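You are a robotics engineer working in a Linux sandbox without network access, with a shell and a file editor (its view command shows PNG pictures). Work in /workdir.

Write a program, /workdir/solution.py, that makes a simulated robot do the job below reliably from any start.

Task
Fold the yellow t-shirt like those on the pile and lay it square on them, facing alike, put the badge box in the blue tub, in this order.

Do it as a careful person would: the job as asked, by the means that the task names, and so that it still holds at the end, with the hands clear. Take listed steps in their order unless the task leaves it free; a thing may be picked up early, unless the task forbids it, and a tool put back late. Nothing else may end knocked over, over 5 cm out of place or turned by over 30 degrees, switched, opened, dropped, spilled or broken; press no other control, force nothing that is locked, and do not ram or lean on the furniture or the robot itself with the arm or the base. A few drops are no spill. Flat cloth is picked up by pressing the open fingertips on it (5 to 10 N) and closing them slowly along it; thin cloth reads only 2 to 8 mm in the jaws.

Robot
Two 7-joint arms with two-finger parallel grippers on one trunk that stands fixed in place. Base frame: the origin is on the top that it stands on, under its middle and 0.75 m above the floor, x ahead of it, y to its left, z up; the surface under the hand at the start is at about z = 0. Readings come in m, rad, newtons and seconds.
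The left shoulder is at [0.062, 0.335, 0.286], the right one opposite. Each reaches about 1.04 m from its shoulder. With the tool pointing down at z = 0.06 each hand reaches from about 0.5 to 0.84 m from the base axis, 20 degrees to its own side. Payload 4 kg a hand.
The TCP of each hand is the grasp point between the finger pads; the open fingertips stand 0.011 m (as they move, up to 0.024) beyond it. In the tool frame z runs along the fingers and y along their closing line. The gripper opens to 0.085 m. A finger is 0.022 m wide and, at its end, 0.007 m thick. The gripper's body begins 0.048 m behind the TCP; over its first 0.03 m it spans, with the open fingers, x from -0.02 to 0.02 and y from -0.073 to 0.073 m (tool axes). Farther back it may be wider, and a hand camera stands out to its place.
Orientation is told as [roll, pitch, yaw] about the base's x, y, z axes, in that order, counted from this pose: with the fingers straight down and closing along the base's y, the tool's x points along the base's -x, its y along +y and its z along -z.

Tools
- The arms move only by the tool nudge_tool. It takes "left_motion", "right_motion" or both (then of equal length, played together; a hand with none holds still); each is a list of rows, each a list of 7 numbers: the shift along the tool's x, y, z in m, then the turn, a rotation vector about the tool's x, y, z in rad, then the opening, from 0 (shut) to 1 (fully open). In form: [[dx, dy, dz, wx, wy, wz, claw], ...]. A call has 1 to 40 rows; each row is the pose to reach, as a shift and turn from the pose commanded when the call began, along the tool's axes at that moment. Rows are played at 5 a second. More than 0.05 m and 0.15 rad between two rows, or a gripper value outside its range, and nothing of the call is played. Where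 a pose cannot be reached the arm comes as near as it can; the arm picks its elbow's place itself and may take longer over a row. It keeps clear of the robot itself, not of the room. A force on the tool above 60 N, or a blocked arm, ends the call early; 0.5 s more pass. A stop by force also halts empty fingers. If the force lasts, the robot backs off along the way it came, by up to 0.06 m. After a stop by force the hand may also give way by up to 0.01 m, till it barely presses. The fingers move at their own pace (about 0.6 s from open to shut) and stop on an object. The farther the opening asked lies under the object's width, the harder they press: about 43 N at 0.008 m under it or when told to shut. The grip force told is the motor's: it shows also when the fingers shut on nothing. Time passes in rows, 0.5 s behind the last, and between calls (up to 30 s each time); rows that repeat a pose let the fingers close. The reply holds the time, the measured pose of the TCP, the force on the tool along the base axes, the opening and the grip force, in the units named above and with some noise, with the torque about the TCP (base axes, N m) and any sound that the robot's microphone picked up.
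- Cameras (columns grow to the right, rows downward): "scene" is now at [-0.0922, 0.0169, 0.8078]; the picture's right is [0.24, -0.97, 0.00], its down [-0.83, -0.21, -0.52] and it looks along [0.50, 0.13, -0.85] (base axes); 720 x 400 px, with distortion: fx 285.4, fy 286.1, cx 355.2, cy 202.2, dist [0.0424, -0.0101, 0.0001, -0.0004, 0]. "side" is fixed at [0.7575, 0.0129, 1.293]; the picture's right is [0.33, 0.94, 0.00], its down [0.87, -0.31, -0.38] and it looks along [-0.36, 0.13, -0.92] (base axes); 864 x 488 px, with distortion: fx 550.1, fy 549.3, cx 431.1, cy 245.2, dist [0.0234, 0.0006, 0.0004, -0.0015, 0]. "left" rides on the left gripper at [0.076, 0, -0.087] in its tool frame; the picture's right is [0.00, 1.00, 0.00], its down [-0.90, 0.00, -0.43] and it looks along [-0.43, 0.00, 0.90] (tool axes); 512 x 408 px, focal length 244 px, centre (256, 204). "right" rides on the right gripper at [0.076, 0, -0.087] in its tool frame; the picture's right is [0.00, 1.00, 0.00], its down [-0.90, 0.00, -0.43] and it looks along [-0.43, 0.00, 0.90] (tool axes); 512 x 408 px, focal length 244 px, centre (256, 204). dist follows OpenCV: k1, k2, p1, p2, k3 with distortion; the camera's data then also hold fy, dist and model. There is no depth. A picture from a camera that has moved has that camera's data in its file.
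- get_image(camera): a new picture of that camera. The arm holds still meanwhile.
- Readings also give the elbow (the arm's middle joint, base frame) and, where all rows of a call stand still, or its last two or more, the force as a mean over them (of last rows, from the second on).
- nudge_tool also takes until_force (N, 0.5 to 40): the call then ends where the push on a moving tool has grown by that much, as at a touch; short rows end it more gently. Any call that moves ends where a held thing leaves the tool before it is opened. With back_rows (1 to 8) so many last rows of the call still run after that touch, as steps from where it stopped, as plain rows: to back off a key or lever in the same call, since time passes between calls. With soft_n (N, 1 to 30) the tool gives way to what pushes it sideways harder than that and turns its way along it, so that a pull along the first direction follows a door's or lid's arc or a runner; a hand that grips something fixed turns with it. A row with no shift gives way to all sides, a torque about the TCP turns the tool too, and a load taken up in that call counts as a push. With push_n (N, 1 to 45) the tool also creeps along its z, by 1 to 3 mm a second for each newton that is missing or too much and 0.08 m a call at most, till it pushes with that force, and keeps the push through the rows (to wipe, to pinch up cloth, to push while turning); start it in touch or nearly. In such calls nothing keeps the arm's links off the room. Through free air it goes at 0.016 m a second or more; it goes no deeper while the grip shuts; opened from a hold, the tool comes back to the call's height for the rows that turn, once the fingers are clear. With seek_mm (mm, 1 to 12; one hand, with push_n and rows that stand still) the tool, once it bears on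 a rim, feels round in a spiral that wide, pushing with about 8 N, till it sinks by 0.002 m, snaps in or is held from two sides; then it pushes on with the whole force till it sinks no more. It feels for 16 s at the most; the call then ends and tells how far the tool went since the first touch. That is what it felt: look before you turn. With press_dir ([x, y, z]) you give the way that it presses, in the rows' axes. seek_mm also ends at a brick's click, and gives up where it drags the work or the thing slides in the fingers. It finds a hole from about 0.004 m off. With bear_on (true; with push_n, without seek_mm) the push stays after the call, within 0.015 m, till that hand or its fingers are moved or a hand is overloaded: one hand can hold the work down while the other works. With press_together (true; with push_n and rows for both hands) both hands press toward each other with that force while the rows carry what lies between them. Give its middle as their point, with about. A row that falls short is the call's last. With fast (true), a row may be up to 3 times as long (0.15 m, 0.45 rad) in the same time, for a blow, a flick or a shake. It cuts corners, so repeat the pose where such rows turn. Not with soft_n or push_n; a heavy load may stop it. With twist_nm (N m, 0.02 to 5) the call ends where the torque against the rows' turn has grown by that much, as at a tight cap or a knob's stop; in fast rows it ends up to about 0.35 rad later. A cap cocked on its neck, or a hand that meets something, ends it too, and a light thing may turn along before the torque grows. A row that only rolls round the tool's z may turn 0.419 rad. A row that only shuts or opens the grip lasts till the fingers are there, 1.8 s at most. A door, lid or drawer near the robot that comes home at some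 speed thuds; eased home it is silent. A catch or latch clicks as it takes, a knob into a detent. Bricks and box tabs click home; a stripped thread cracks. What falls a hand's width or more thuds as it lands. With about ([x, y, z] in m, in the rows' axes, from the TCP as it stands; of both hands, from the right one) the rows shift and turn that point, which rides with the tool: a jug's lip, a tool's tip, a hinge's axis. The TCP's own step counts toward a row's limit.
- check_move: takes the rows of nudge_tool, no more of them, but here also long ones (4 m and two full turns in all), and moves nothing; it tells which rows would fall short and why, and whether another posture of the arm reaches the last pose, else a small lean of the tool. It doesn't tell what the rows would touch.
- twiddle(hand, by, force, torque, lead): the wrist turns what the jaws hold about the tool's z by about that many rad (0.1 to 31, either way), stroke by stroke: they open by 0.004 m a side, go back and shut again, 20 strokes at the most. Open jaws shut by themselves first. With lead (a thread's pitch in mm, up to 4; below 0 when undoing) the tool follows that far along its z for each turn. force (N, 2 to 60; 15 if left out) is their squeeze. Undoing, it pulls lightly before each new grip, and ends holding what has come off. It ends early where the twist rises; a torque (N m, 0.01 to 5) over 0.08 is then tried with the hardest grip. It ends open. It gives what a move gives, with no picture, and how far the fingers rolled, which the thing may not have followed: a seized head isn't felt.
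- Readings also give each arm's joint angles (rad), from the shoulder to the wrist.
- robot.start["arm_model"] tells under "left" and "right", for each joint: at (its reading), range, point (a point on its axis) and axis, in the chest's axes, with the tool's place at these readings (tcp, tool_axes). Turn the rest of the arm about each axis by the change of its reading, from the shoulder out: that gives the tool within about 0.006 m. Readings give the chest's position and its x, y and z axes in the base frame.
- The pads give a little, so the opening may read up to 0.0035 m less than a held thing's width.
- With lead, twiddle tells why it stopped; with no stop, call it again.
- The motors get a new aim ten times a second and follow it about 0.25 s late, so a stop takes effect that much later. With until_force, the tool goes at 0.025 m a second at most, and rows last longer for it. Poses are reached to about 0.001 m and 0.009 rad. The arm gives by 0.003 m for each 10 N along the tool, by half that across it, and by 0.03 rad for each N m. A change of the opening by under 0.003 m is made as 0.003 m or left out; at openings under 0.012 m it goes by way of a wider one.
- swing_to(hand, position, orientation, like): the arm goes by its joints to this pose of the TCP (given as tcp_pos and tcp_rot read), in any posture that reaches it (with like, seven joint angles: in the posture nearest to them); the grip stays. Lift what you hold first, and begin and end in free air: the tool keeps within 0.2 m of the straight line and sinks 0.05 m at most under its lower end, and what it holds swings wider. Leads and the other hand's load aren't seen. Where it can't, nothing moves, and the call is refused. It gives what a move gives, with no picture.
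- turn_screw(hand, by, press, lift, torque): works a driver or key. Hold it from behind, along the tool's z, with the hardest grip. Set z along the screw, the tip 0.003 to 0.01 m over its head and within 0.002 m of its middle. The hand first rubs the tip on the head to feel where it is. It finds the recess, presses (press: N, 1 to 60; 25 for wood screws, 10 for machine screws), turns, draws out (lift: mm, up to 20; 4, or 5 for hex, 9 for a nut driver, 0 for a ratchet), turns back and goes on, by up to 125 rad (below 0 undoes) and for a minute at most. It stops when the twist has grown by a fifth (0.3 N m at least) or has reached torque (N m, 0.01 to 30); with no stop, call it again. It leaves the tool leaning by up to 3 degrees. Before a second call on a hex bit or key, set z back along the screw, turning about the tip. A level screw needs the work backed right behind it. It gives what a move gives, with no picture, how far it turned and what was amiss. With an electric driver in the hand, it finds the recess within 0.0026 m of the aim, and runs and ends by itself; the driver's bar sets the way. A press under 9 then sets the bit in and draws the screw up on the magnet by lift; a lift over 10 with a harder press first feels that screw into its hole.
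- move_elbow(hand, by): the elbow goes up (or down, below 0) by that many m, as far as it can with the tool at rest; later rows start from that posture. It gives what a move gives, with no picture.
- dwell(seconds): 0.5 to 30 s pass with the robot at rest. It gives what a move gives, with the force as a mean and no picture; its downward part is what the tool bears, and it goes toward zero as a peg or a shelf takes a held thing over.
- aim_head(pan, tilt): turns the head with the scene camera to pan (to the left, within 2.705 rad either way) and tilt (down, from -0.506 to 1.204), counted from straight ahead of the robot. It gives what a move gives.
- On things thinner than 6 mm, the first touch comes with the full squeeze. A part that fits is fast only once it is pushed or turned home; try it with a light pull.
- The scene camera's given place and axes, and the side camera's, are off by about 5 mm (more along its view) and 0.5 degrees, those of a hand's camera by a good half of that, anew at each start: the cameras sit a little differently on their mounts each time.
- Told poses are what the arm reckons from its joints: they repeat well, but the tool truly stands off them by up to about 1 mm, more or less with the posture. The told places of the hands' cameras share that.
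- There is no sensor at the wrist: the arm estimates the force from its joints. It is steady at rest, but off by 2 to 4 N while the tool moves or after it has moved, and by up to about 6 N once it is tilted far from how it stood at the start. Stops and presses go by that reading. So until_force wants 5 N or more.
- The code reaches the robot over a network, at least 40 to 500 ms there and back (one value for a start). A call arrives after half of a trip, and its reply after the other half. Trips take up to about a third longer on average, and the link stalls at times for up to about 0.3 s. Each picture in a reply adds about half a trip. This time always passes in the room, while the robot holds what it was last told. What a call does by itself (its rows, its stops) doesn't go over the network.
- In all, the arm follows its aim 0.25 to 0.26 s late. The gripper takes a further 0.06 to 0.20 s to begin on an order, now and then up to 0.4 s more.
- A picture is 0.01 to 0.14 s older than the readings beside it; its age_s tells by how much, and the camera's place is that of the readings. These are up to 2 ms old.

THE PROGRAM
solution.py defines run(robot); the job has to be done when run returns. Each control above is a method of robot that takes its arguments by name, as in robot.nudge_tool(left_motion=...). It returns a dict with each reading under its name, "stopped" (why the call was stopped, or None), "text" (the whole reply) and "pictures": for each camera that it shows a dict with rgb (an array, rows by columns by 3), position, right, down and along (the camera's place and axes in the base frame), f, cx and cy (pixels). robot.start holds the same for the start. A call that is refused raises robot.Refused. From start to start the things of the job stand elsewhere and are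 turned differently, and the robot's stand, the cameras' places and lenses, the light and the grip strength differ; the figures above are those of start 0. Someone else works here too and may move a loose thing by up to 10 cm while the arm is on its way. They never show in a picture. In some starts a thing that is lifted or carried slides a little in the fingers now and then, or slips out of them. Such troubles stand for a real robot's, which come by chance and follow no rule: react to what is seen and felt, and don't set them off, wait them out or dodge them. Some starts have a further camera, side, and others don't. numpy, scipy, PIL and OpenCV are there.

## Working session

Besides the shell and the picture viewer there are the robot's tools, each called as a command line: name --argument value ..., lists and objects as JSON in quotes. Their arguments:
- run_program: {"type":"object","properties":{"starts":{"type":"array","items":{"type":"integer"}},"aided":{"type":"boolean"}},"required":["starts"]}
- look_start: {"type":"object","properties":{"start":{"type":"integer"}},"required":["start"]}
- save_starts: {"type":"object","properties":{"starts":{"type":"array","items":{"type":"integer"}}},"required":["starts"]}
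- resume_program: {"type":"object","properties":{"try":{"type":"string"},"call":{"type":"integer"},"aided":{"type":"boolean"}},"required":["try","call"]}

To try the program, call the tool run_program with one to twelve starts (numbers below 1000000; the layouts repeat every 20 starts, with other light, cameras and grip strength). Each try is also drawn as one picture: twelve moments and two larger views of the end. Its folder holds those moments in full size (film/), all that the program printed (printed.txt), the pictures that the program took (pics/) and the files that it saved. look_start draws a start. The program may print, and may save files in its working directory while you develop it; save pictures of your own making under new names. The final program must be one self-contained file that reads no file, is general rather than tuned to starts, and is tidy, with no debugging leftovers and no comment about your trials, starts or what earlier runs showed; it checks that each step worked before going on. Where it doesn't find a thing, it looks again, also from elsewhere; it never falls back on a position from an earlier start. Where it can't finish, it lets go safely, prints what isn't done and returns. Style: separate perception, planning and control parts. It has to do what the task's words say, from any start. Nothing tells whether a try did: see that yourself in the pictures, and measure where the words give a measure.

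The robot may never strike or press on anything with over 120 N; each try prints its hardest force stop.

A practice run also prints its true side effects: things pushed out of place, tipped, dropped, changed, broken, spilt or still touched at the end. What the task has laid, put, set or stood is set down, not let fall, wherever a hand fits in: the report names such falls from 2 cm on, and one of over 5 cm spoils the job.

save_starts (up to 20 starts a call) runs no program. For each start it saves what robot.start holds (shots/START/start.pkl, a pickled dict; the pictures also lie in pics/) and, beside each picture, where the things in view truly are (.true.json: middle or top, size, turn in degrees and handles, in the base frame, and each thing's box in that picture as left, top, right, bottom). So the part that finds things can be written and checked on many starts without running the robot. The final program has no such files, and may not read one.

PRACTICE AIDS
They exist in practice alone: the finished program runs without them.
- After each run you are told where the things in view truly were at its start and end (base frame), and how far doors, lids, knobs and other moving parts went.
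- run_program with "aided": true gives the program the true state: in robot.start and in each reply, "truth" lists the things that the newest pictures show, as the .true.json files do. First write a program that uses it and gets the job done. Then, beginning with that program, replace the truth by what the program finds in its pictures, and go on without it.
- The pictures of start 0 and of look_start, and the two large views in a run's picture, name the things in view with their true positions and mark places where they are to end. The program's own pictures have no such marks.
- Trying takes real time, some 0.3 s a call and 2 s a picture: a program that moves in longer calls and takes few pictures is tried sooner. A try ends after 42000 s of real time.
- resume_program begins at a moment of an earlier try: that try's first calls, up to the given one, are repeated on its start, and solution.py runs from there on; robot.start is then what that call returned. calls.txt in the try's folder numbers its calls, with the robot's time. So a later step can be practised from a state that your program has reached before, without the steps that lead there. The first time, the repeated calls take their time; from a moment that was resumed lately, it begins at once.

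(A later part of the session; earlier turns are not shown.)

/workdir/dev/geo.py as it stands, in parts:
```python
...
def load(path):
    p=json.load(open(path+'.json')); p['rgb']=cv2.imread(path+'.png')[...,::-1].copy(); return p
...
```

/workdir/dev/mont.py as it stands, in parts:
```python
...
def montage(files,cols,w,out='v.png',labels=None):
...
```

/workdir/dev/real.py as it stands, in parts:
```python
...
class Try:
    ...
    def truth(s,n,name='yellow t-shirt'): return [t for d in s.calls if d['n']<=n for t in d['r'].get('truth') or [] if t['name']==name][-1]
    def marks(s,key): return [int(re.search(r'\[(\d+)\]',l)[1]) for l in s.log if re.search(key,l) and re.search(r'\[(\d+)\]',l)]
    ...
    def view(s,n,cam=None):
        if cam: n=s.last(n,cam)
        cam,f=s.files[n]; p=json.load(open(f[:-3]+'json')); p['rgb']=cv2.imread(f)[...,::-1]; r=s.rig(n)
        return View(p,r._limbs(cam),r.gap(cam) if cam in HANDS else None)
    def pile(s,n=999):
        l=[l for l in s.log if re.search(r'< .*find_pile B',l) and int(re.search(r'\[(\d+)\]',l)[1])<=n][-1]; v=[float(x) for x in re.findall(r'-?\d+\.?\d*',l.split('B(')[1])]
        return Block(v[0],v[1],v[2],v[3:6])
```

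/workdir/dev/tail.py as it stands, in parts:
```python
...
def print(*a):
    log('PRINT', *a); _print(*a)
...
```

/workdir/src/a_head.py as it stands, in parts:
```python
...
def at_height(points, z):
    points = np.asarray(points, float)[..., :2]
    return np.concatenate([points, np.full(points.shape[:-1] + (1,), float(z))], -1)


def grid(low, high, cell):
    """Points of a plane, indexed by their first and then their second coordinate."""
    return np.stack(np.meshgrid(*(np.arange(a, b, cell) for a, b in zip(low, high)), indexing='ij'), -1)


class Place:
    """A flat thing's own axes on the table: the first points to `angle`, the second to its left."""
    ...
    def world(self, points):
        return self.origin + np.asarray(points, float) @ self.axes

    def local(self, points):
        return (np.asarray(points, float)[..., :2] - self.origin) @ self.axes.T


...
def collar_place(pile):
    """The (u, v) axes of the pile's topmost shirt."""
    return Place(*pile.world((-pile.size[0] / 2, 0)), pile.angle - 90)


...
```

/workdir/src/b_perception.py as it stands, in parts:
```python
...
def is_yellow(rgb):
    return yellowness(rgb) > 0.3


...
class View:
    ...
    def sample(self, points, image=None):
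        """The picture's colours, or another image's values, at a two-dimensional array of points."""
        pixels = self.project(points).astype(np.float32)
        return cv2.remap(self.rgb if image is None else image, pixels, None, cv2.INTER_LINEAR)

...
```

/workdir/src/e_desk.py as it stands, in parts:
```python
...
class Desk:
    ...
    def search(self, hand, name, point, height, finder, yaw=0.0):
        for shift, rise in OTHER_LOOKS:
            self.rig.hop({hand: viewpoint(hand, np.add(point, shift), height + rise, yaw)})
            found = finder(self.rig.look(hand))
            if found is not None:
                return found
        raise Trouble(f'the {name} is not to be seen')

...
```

View /workdir/sim/v1.png

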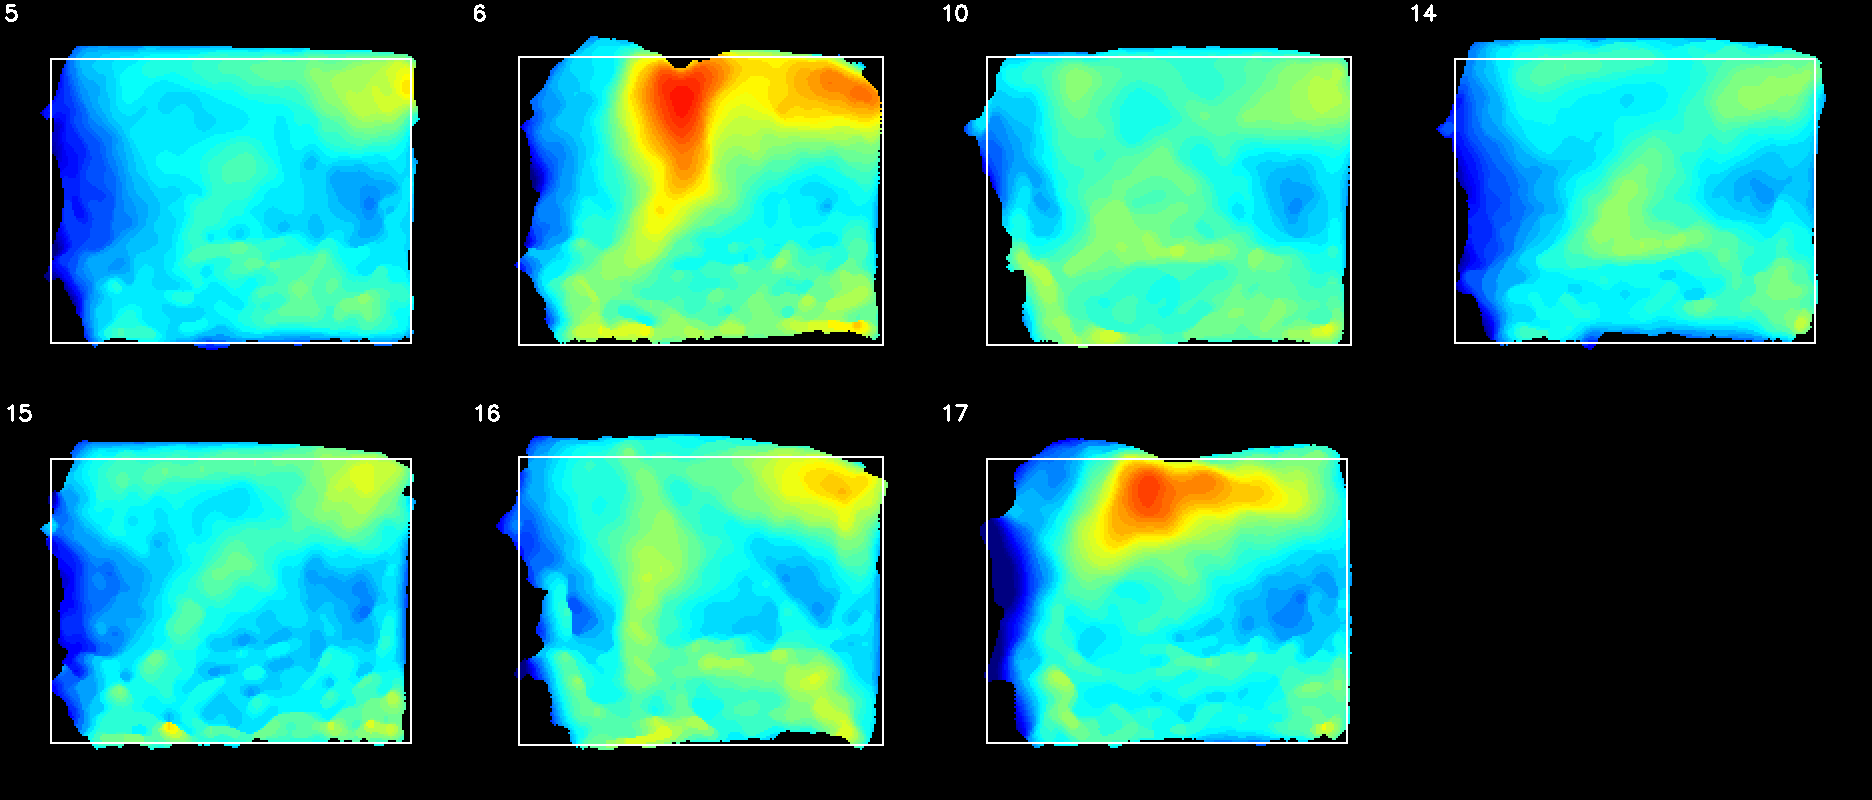

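View /workdir/sim/v.png

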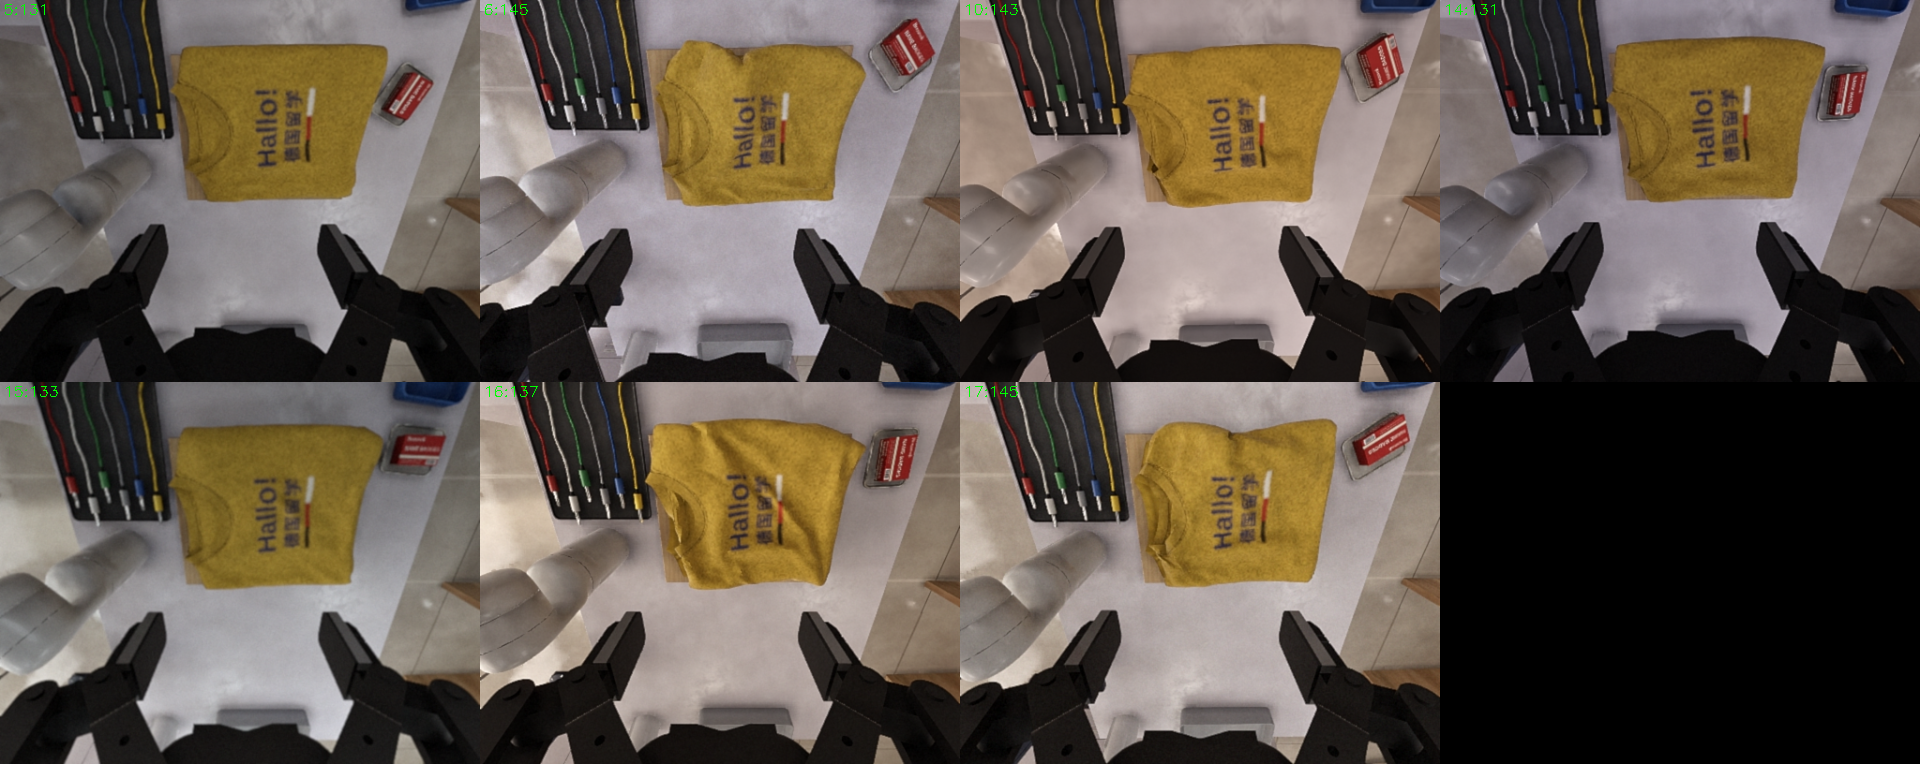

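```bash
cd /workdir; for n in 5 6 10 14 15 16 17; do ls keep/016_start$n/pics | grep -c side.png; done; python3 - <<'E'
import json
for n in (5,6,10,14,15,16,17):
    import glob
    fs=sorted(glob.glob(f'/workdir/keep/016_start{n}/pics/*_side.json'))
    if fs: j=json.load(open(fs[0])); print(n,j.get('position'),j.get('right'))
E
python3 dev/pick.py 016@5,6,10,14,15,16,17 4 480 'LAID#0-1:side' 'LAID#1-1:side' 'LAID#2-1:side' 'LAID#3-1:side'
```

```text
16
16
16
16
16
16
16
5 [0.61, -0.1889, 1.2918] [0.6629, 0.7487, 0.0]
6 [0.7633, 0.0213, 1.1607] [0.4881, 0.8728, 0.0]
10 [0.4771, 0.454, 1.221] [-0.9788, 0.2047, 0.0]
14 [0.5021, 0.5922, 1.2896] [-0.9585, 0.2852, 0.0]
15 [0.336, 0.6197, 1.2937] [-0.9982, -0.0594, 0.0]
16 [0.7884, 0.2055, 1.1845] [0.1684, 0.9857, 0.0]
17 [0.4287, 0.6258, 1.2931] [-0.9883, 0.1528, 0.0]
```

View /workdir/sim/v.png

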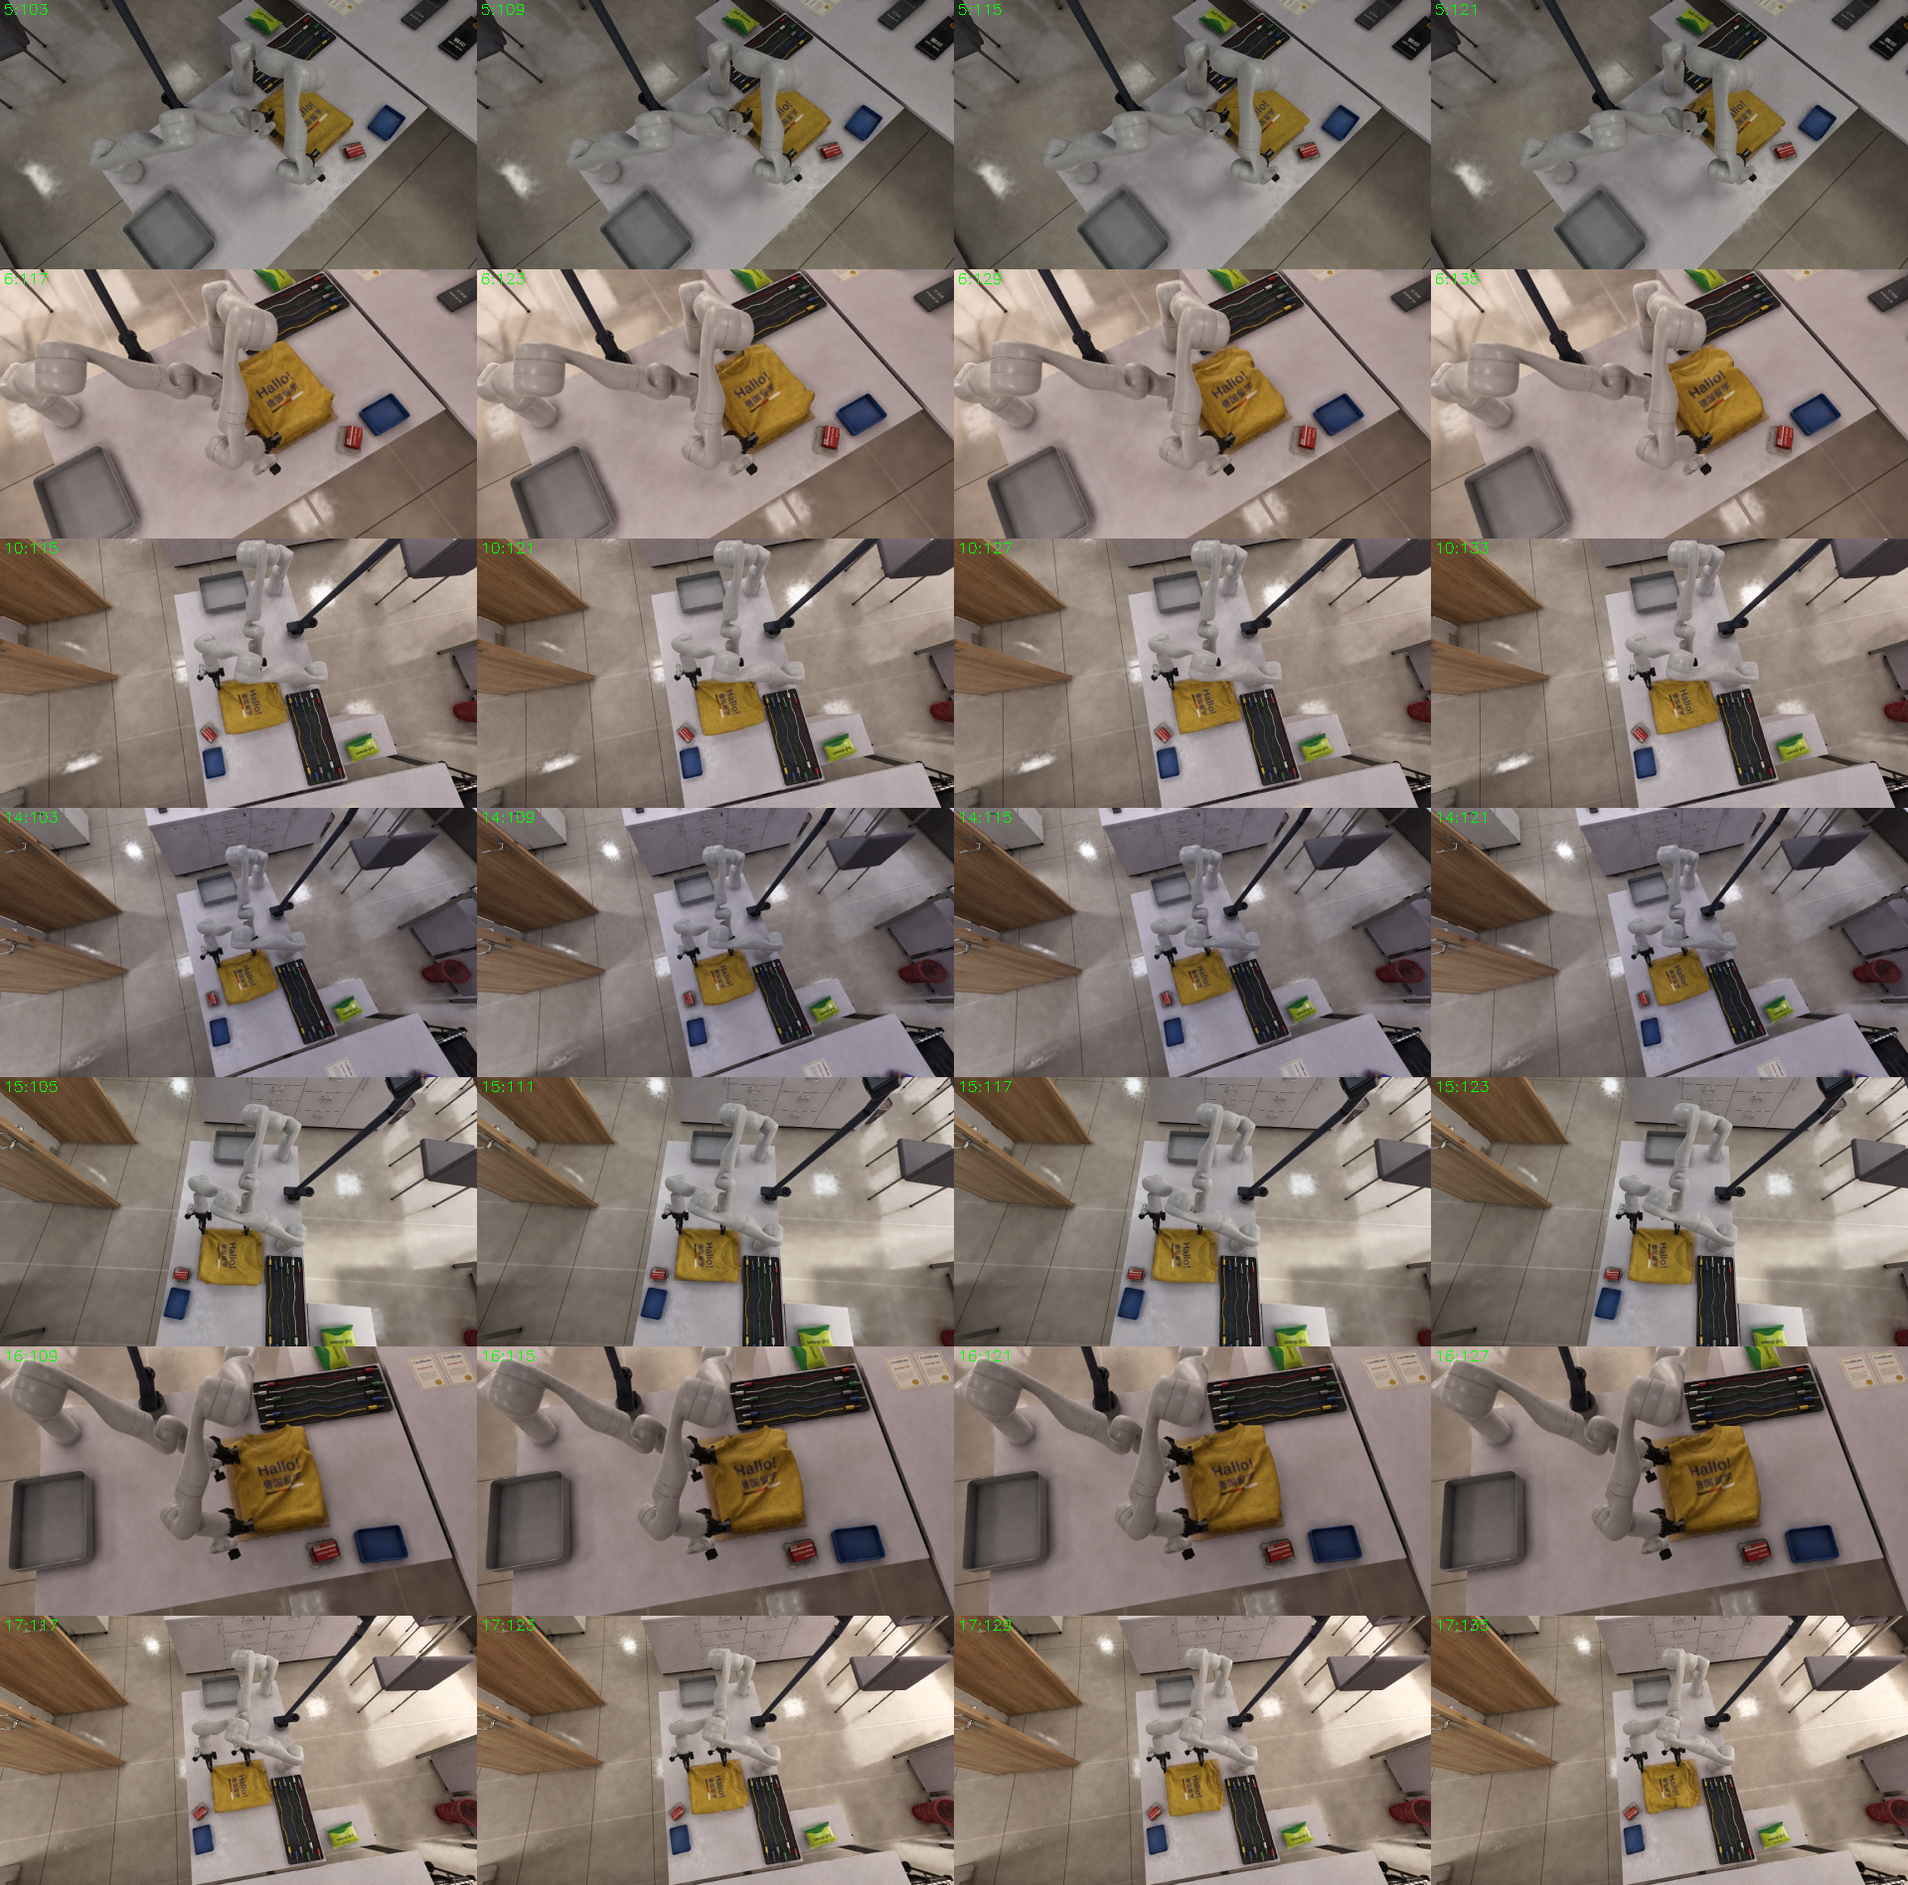

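```bash
cd /workdir; cat dev/real.py; cat dev/base.py | head -30; grep -n "LAID \[104\]" keep/016_start5/log.txt | cut -c1-700; grep -E "find_pile" keep/016_start5/log.txt | tail -3
```

```text
"""offline access to real tries: views with limbs, states"""
import json,glob,re,os,sys,numpy as np,cv2
sys.path.insert(0,'/workdir/sim'); import mont
np.set_printoptions(precision=3,suppress=True,linewidth=220)
for _f in sorted(glob.glob('/workdir/src/?_*.py')): exec(compile(open(_f).read(),_f,'exec'))
class Try:
    def __init__(s,run,lane):
        s.dir=(glob.glob(f'/workdir/keep/{run}_*start{lane}') or glob.glob(f'/workdir/runs/{run}_*start{lane}'))[0]; s.lane=lane
        s.calls=[d for d in map(json.loads,open(s.dir+'/calls.jsonl')) if 'r' in d]; s.log=open(s.dir+'/log.txt').read().split('\n')
        s.files={}
        for cam in('scene','left','right','side'):
            fs=[f for f in sorted(glob.glob(f'{s.dir}/pics/*_{cam}.png')) if not os.path.basename(f).startswith('000_')]
            for d,f in zip([d for d in s.calls if d['name']=='get_image' and d['kw']['camera']==cam],fs): s.files[d['n']]=(cam,f)
    def state(s,n): return [d['r'] for d in s.calls if d['n']<=n and 'left_tcp_pos' in d['r']][-1]
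    def truth(s,n,name='yellow t-shirt'): return [t for d in s.calls if d['n']<=n for t in d['r'].get('truth') or [] if t['name']==name][-1]
    def marks(s,key): return [int(re.search(r'\[(\d+)\]',l)[1]) for l in s.log if re.search(key,l) and re.search(r'\[(\d+)\]',l)]
    def rig(s,n):
        r=Rig.__new__(Rig); r.state=s.state(n); return r
    def tip(s,n,h): return s.rig(n)._measured(h)[0]
    def last(s,n,cam): return max(k for k,(c,f) in s.files.items() if k<=n and c==cam)
    def view(s,n,cam=None):
        if cam: n=s.last(n,cam)
        cam,f=s.files[n]; p=json.load(open(f[:-3]+'json')); p['rgb']=cv2.imread(f)[...,::-1]; r=s.rig(n)
        return View(p,r._limbs(cam),r.gap(cam) if cam in HANDS else None)
    def pile(s,n=999):
        l=[l for l in s.log if re.search(r'< .*find_pile B',l) and int(re.search(r'\[(\d+)\]',l)[1])<=n][-1]; v=[float(x) for x in re.findall(r'-?\d+\.?\d*',l.split('B(')[1])]
        return Block(v[0],v[1],v[2],v[3:6])
import numpy as np, time, os, sys, cv2, json
from scipy.spatial.transform import Rotation as Rot
np.set_printoptions(precision=3,suppress=True,linewidth=200)
R0=np.diag([-1.,1,-1])
H=('left','right'); OTHER={'left':'right','right':'left'}; SIDE={'left':1,'right':-1}
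SH={'left':np.array([.06,.33,.286]),'right':np.array([.06,-.33,.286])}
def rpy(v): return Rot.from_euler('xyz',v).as_matrix()@R0
def tool(az,el,roll=0.):
    a,e=np.radians([az,el])
    z=np.array([np.cos(e)*np.cos(a),np.cos(e)*np.sin(a),-np.sin(e)])
    x=np.array([np.sin(e)*np.cos(a),np.sin(e)*np.sin(a),np.cos(e)])
    return np.stack([x,np.cross(z,x),z],1)@Rot.from_rotvec([0,0,np.radians(roll)]).as_matrix()
def azim(h,p): return np.degrees(np.arctan2(p[1]-SH[h][1],p[0]-SH[h][0]))
def steep(h,p,lim=0.70):
    d=np.hypot(*(np.array(p[:2])-SH[h][:2]))
    for el in np.arange(90,-35,-1.):
        e=np.radians(el)
        if np.hypot(d-.31*np.cos(e),p[2]+.31*np.sin(e)-.286)<lim: return el
    return el
def pose(h,p,roll=0,el=None,az=None,g=0):
    return np.array([*p,azim(h,p) if az is None else az,steep(h,p) if el is None else el,roll,g],float)
def project(p,X):
    X=np.asarray(X,float)-np.asarray(p['position'])
    z=np.maximum(X@np.asarray(p['along']),1e-3); x=X@np.asarray(p['right'])/z; y=X@np.asarray(p['down'])/z
    if 'dist' in p:
        k1,k2,p1,p2,k3=p['dist']; r=np.minimum(x*x+y*y,4); s=1+r*(k1+r*(k2+r*k3))
        x,y=x*s+2*p1*x*y+p2*(r+2*x*x),y*s+p1*(r+2*y*y)+2*p2*x*y
    return np.stack([p['f']*x+p['cx'],p.get('fy',p['f'])*y+p['cy']],-1)
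def yellow(rgb):
    r,g,b=cv2.GaussianBlur(rgb.astype(np.float32),(0,0),0.8).transpose(2,0,1)
277:  LAID [104] 0 0.03 7 [[-0.132, 0.366, 0.079], [-0.131, 0.025, 0.051], [0.142, 0.039, 0.065], [0.121, 0.367, 0.07]] {'corners': [[0.561, 0.546, 0.079], [0.22, 0.538, 0.051], [0.24, 0.265, 0.065], [0.568, 0.293, 0.07]], 'neck': [0.214, 0.419, 0.047], 'top_z': 0.107, 'lies_open': 0.28}
> [143] find_pile
< [145] t=278.1 find_pile B([0.378 0.41 ] 1 [0.36  0.284 0.042])
> [148] find_pile
```

```bash
cd /workdir; cat > dev/an15.py <<'E'
"""an15.py RUN lanes : rectified side views of each lay"""
from real import *
run=sys.argv[1]; ims=[];labels=[]
for lane in map(int,sys.argv[2].split(',')):
    T=Try(run,lane)
    for l in [l for l in T.log if 'LAID' in l]:
        n=int(re.search(r'\[(\d+)\]',l)[1]); pile=T.pile(n); c=collar_place(pile)
        g=grid((-0.21,-0.06),(0.19,0.44),0.0011); v=T.view(n,'side'); im=v.sample(at_height(c.world(g),0.062))
        y=is_yellow(im); im=np.clip((im/np.median(im[y],0)*(200,160,40)-(200,160,40))*1.8+(200,160,40),0,255).astype(np.uint8)[...,::-1].copy()
        b=np.rint((np.array([(-pile.size[1]/2,0),(pile.size[1]/2,pile.size[0])])-(-.21,-.06))/.0011).astype(int)
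        cv2.rectangle(im,tuple(map(int,b[0,::-1])),tuple(map(int,b[1,::-1])),(255,0,0))
        t=T.truth(n)
        for p in t['corners']+[t['neck']]: q=(c.local(p)-(-.21,-.06))/.0011; cv2.circle(im,(int(q[1]),int(q[0])),3,(0,0,255),-1)
        ims.append(im); labels.append(f"{lane} "+' '.join(l.split(']')[1].split()[:3])+f" top {t['top_z']}")
mont.montage(ims,4,470,labels=labels)
E
cd dev; python3 an15.py 016 6,10,14,15
```

```text
(no output)
```

View /workdir/sim/v.png

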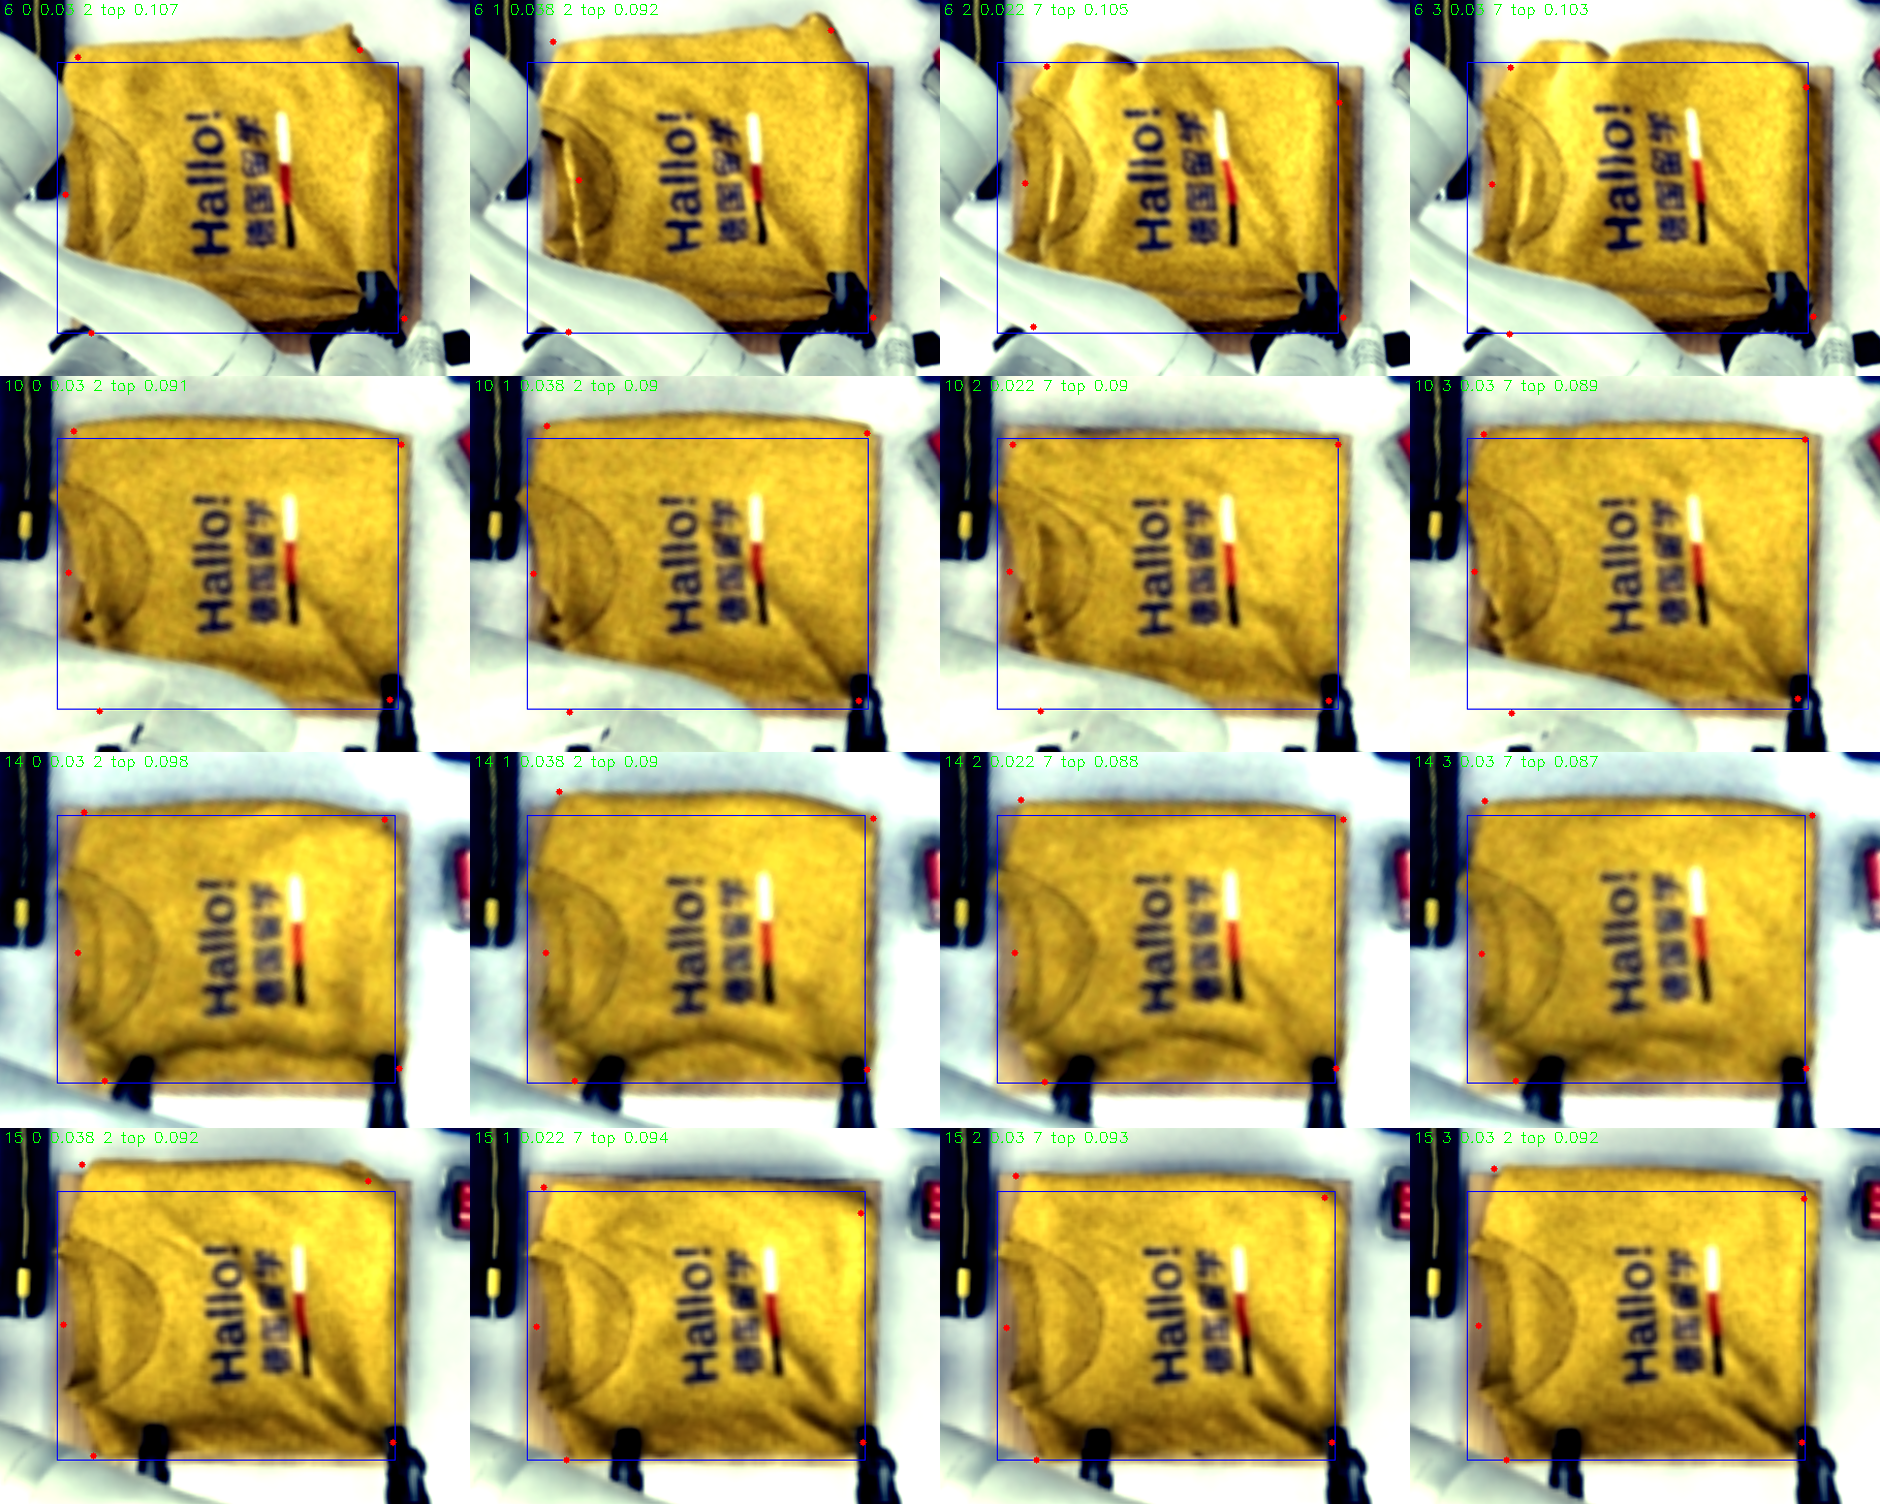

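```bash
cd /workdir/dev; python3 an15.py 016 5,16,17
```

```text
(no output)
```

View /workdir/sim/v.png

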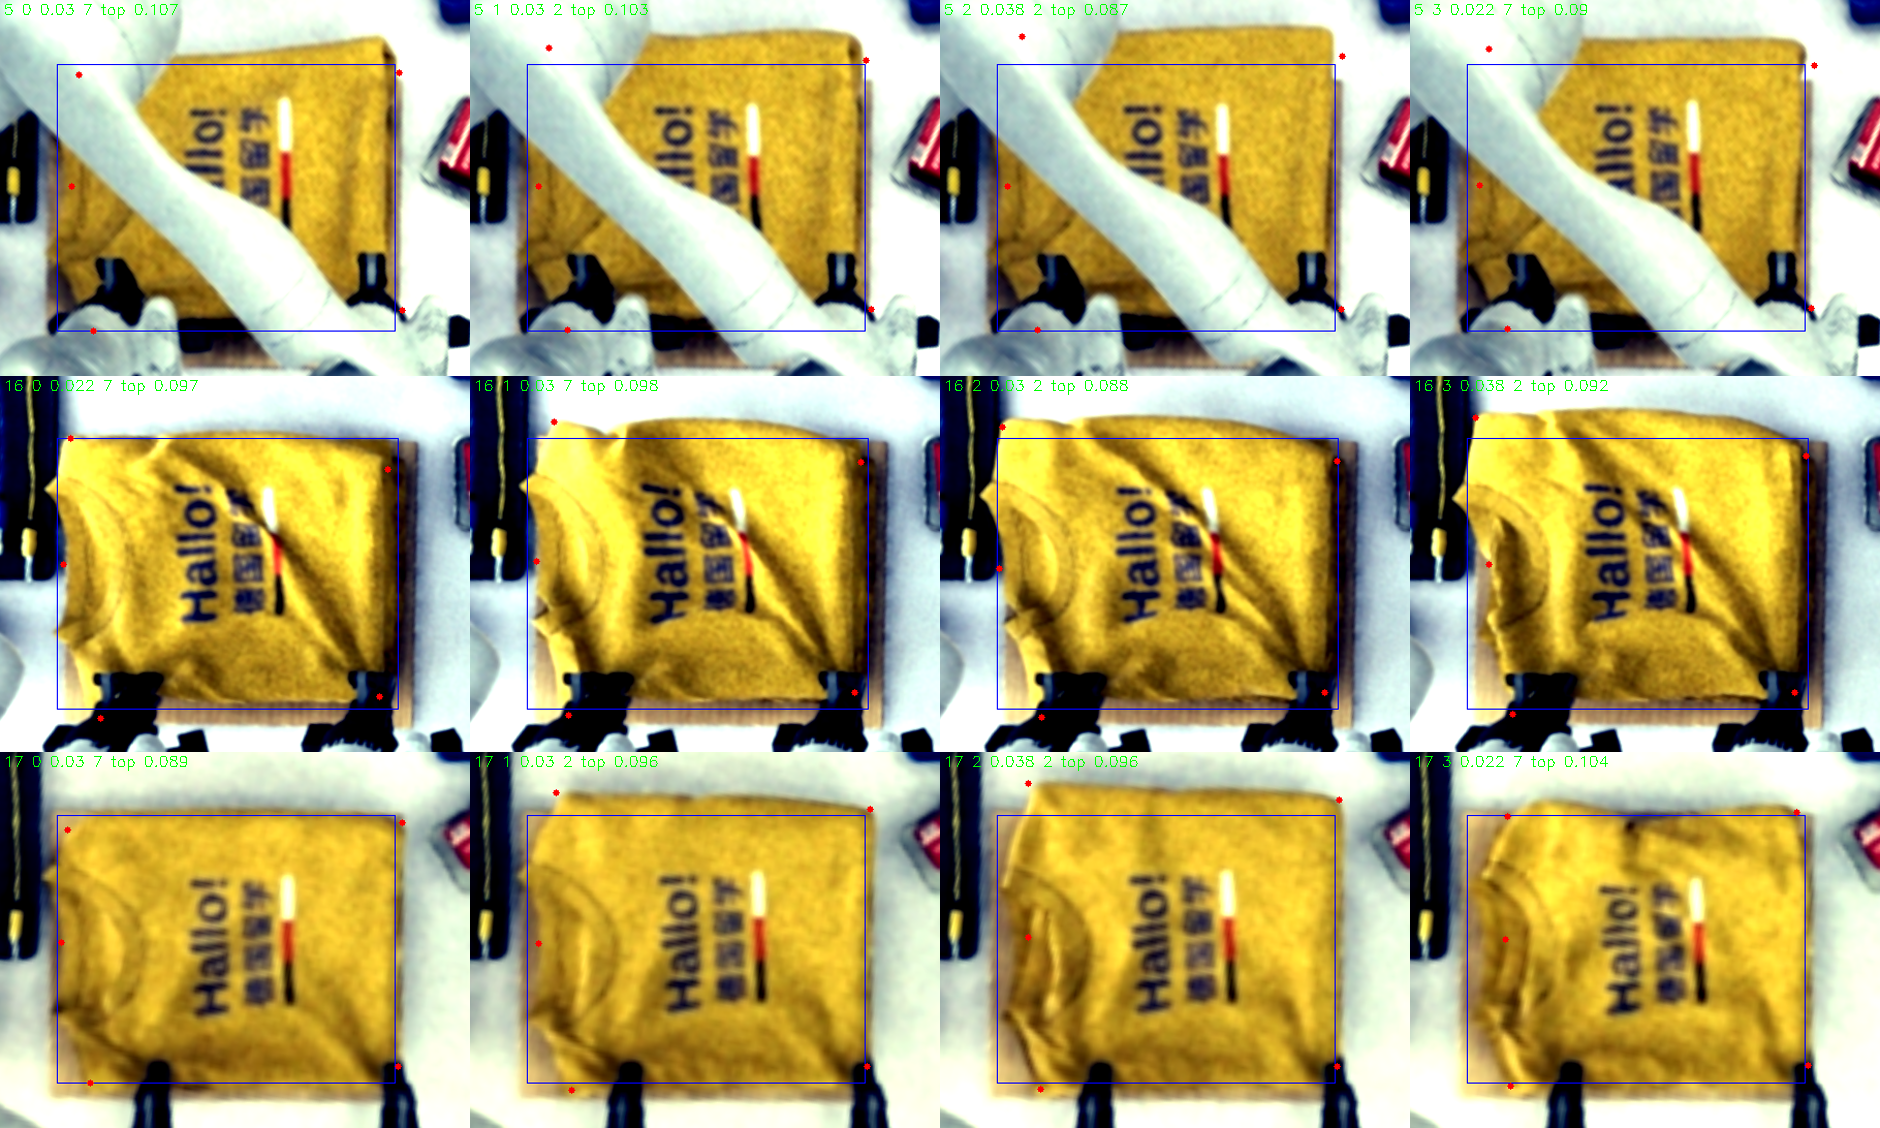

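```bash
cd /workdir/dev; cat > an16.py <<'E'
"""true extents (from the picture boxes) of the laid shirt against the true pile"""
from real import *
run=sys.argv[1]
for lane in map(int,sys.argv[2].split(',')):
    T=Try(run,lane)
    for n in T.marks(r'SQUARE \['):
        tr=[t for d in T.calls if d['n']<=n for t in d['r'].get('truth') or [] if t['name']=='folded yellow t-shirt']
        top=[t for t in tr if t['middle'][2]>.03][-1]
        if lane==5: print(top, T.truth(n))
        P=Place(*top['middle'][:2],top['turn']-90 if 'turn' in top else top['turn_deg']-90); pile=T.pile(n)
        print(lane,'true pile',top['middle'],round(P.angle,1),'seen',pile.origin,pile.angle,pile.size)
        t=T.truth(n); print('   corners (v,-u,z)',np.c_[P.local(np.array(t['corners']+[t['neck']])),np.array(t['corners']+[t['neck']])[:,2]].round(3).tolist(),t['top_z'])
E
python3 an16.py 016 5,6,10,14,15,16,17
```

```text
Traceback (most recent call last):
  File "/workdir/dev/an16.py", line 8, in <module>
    top=[t for t in tr if t['middle'][2]>.03][-1]
                          ~^^^^^^^^^^
KeyError: 'middle'
```

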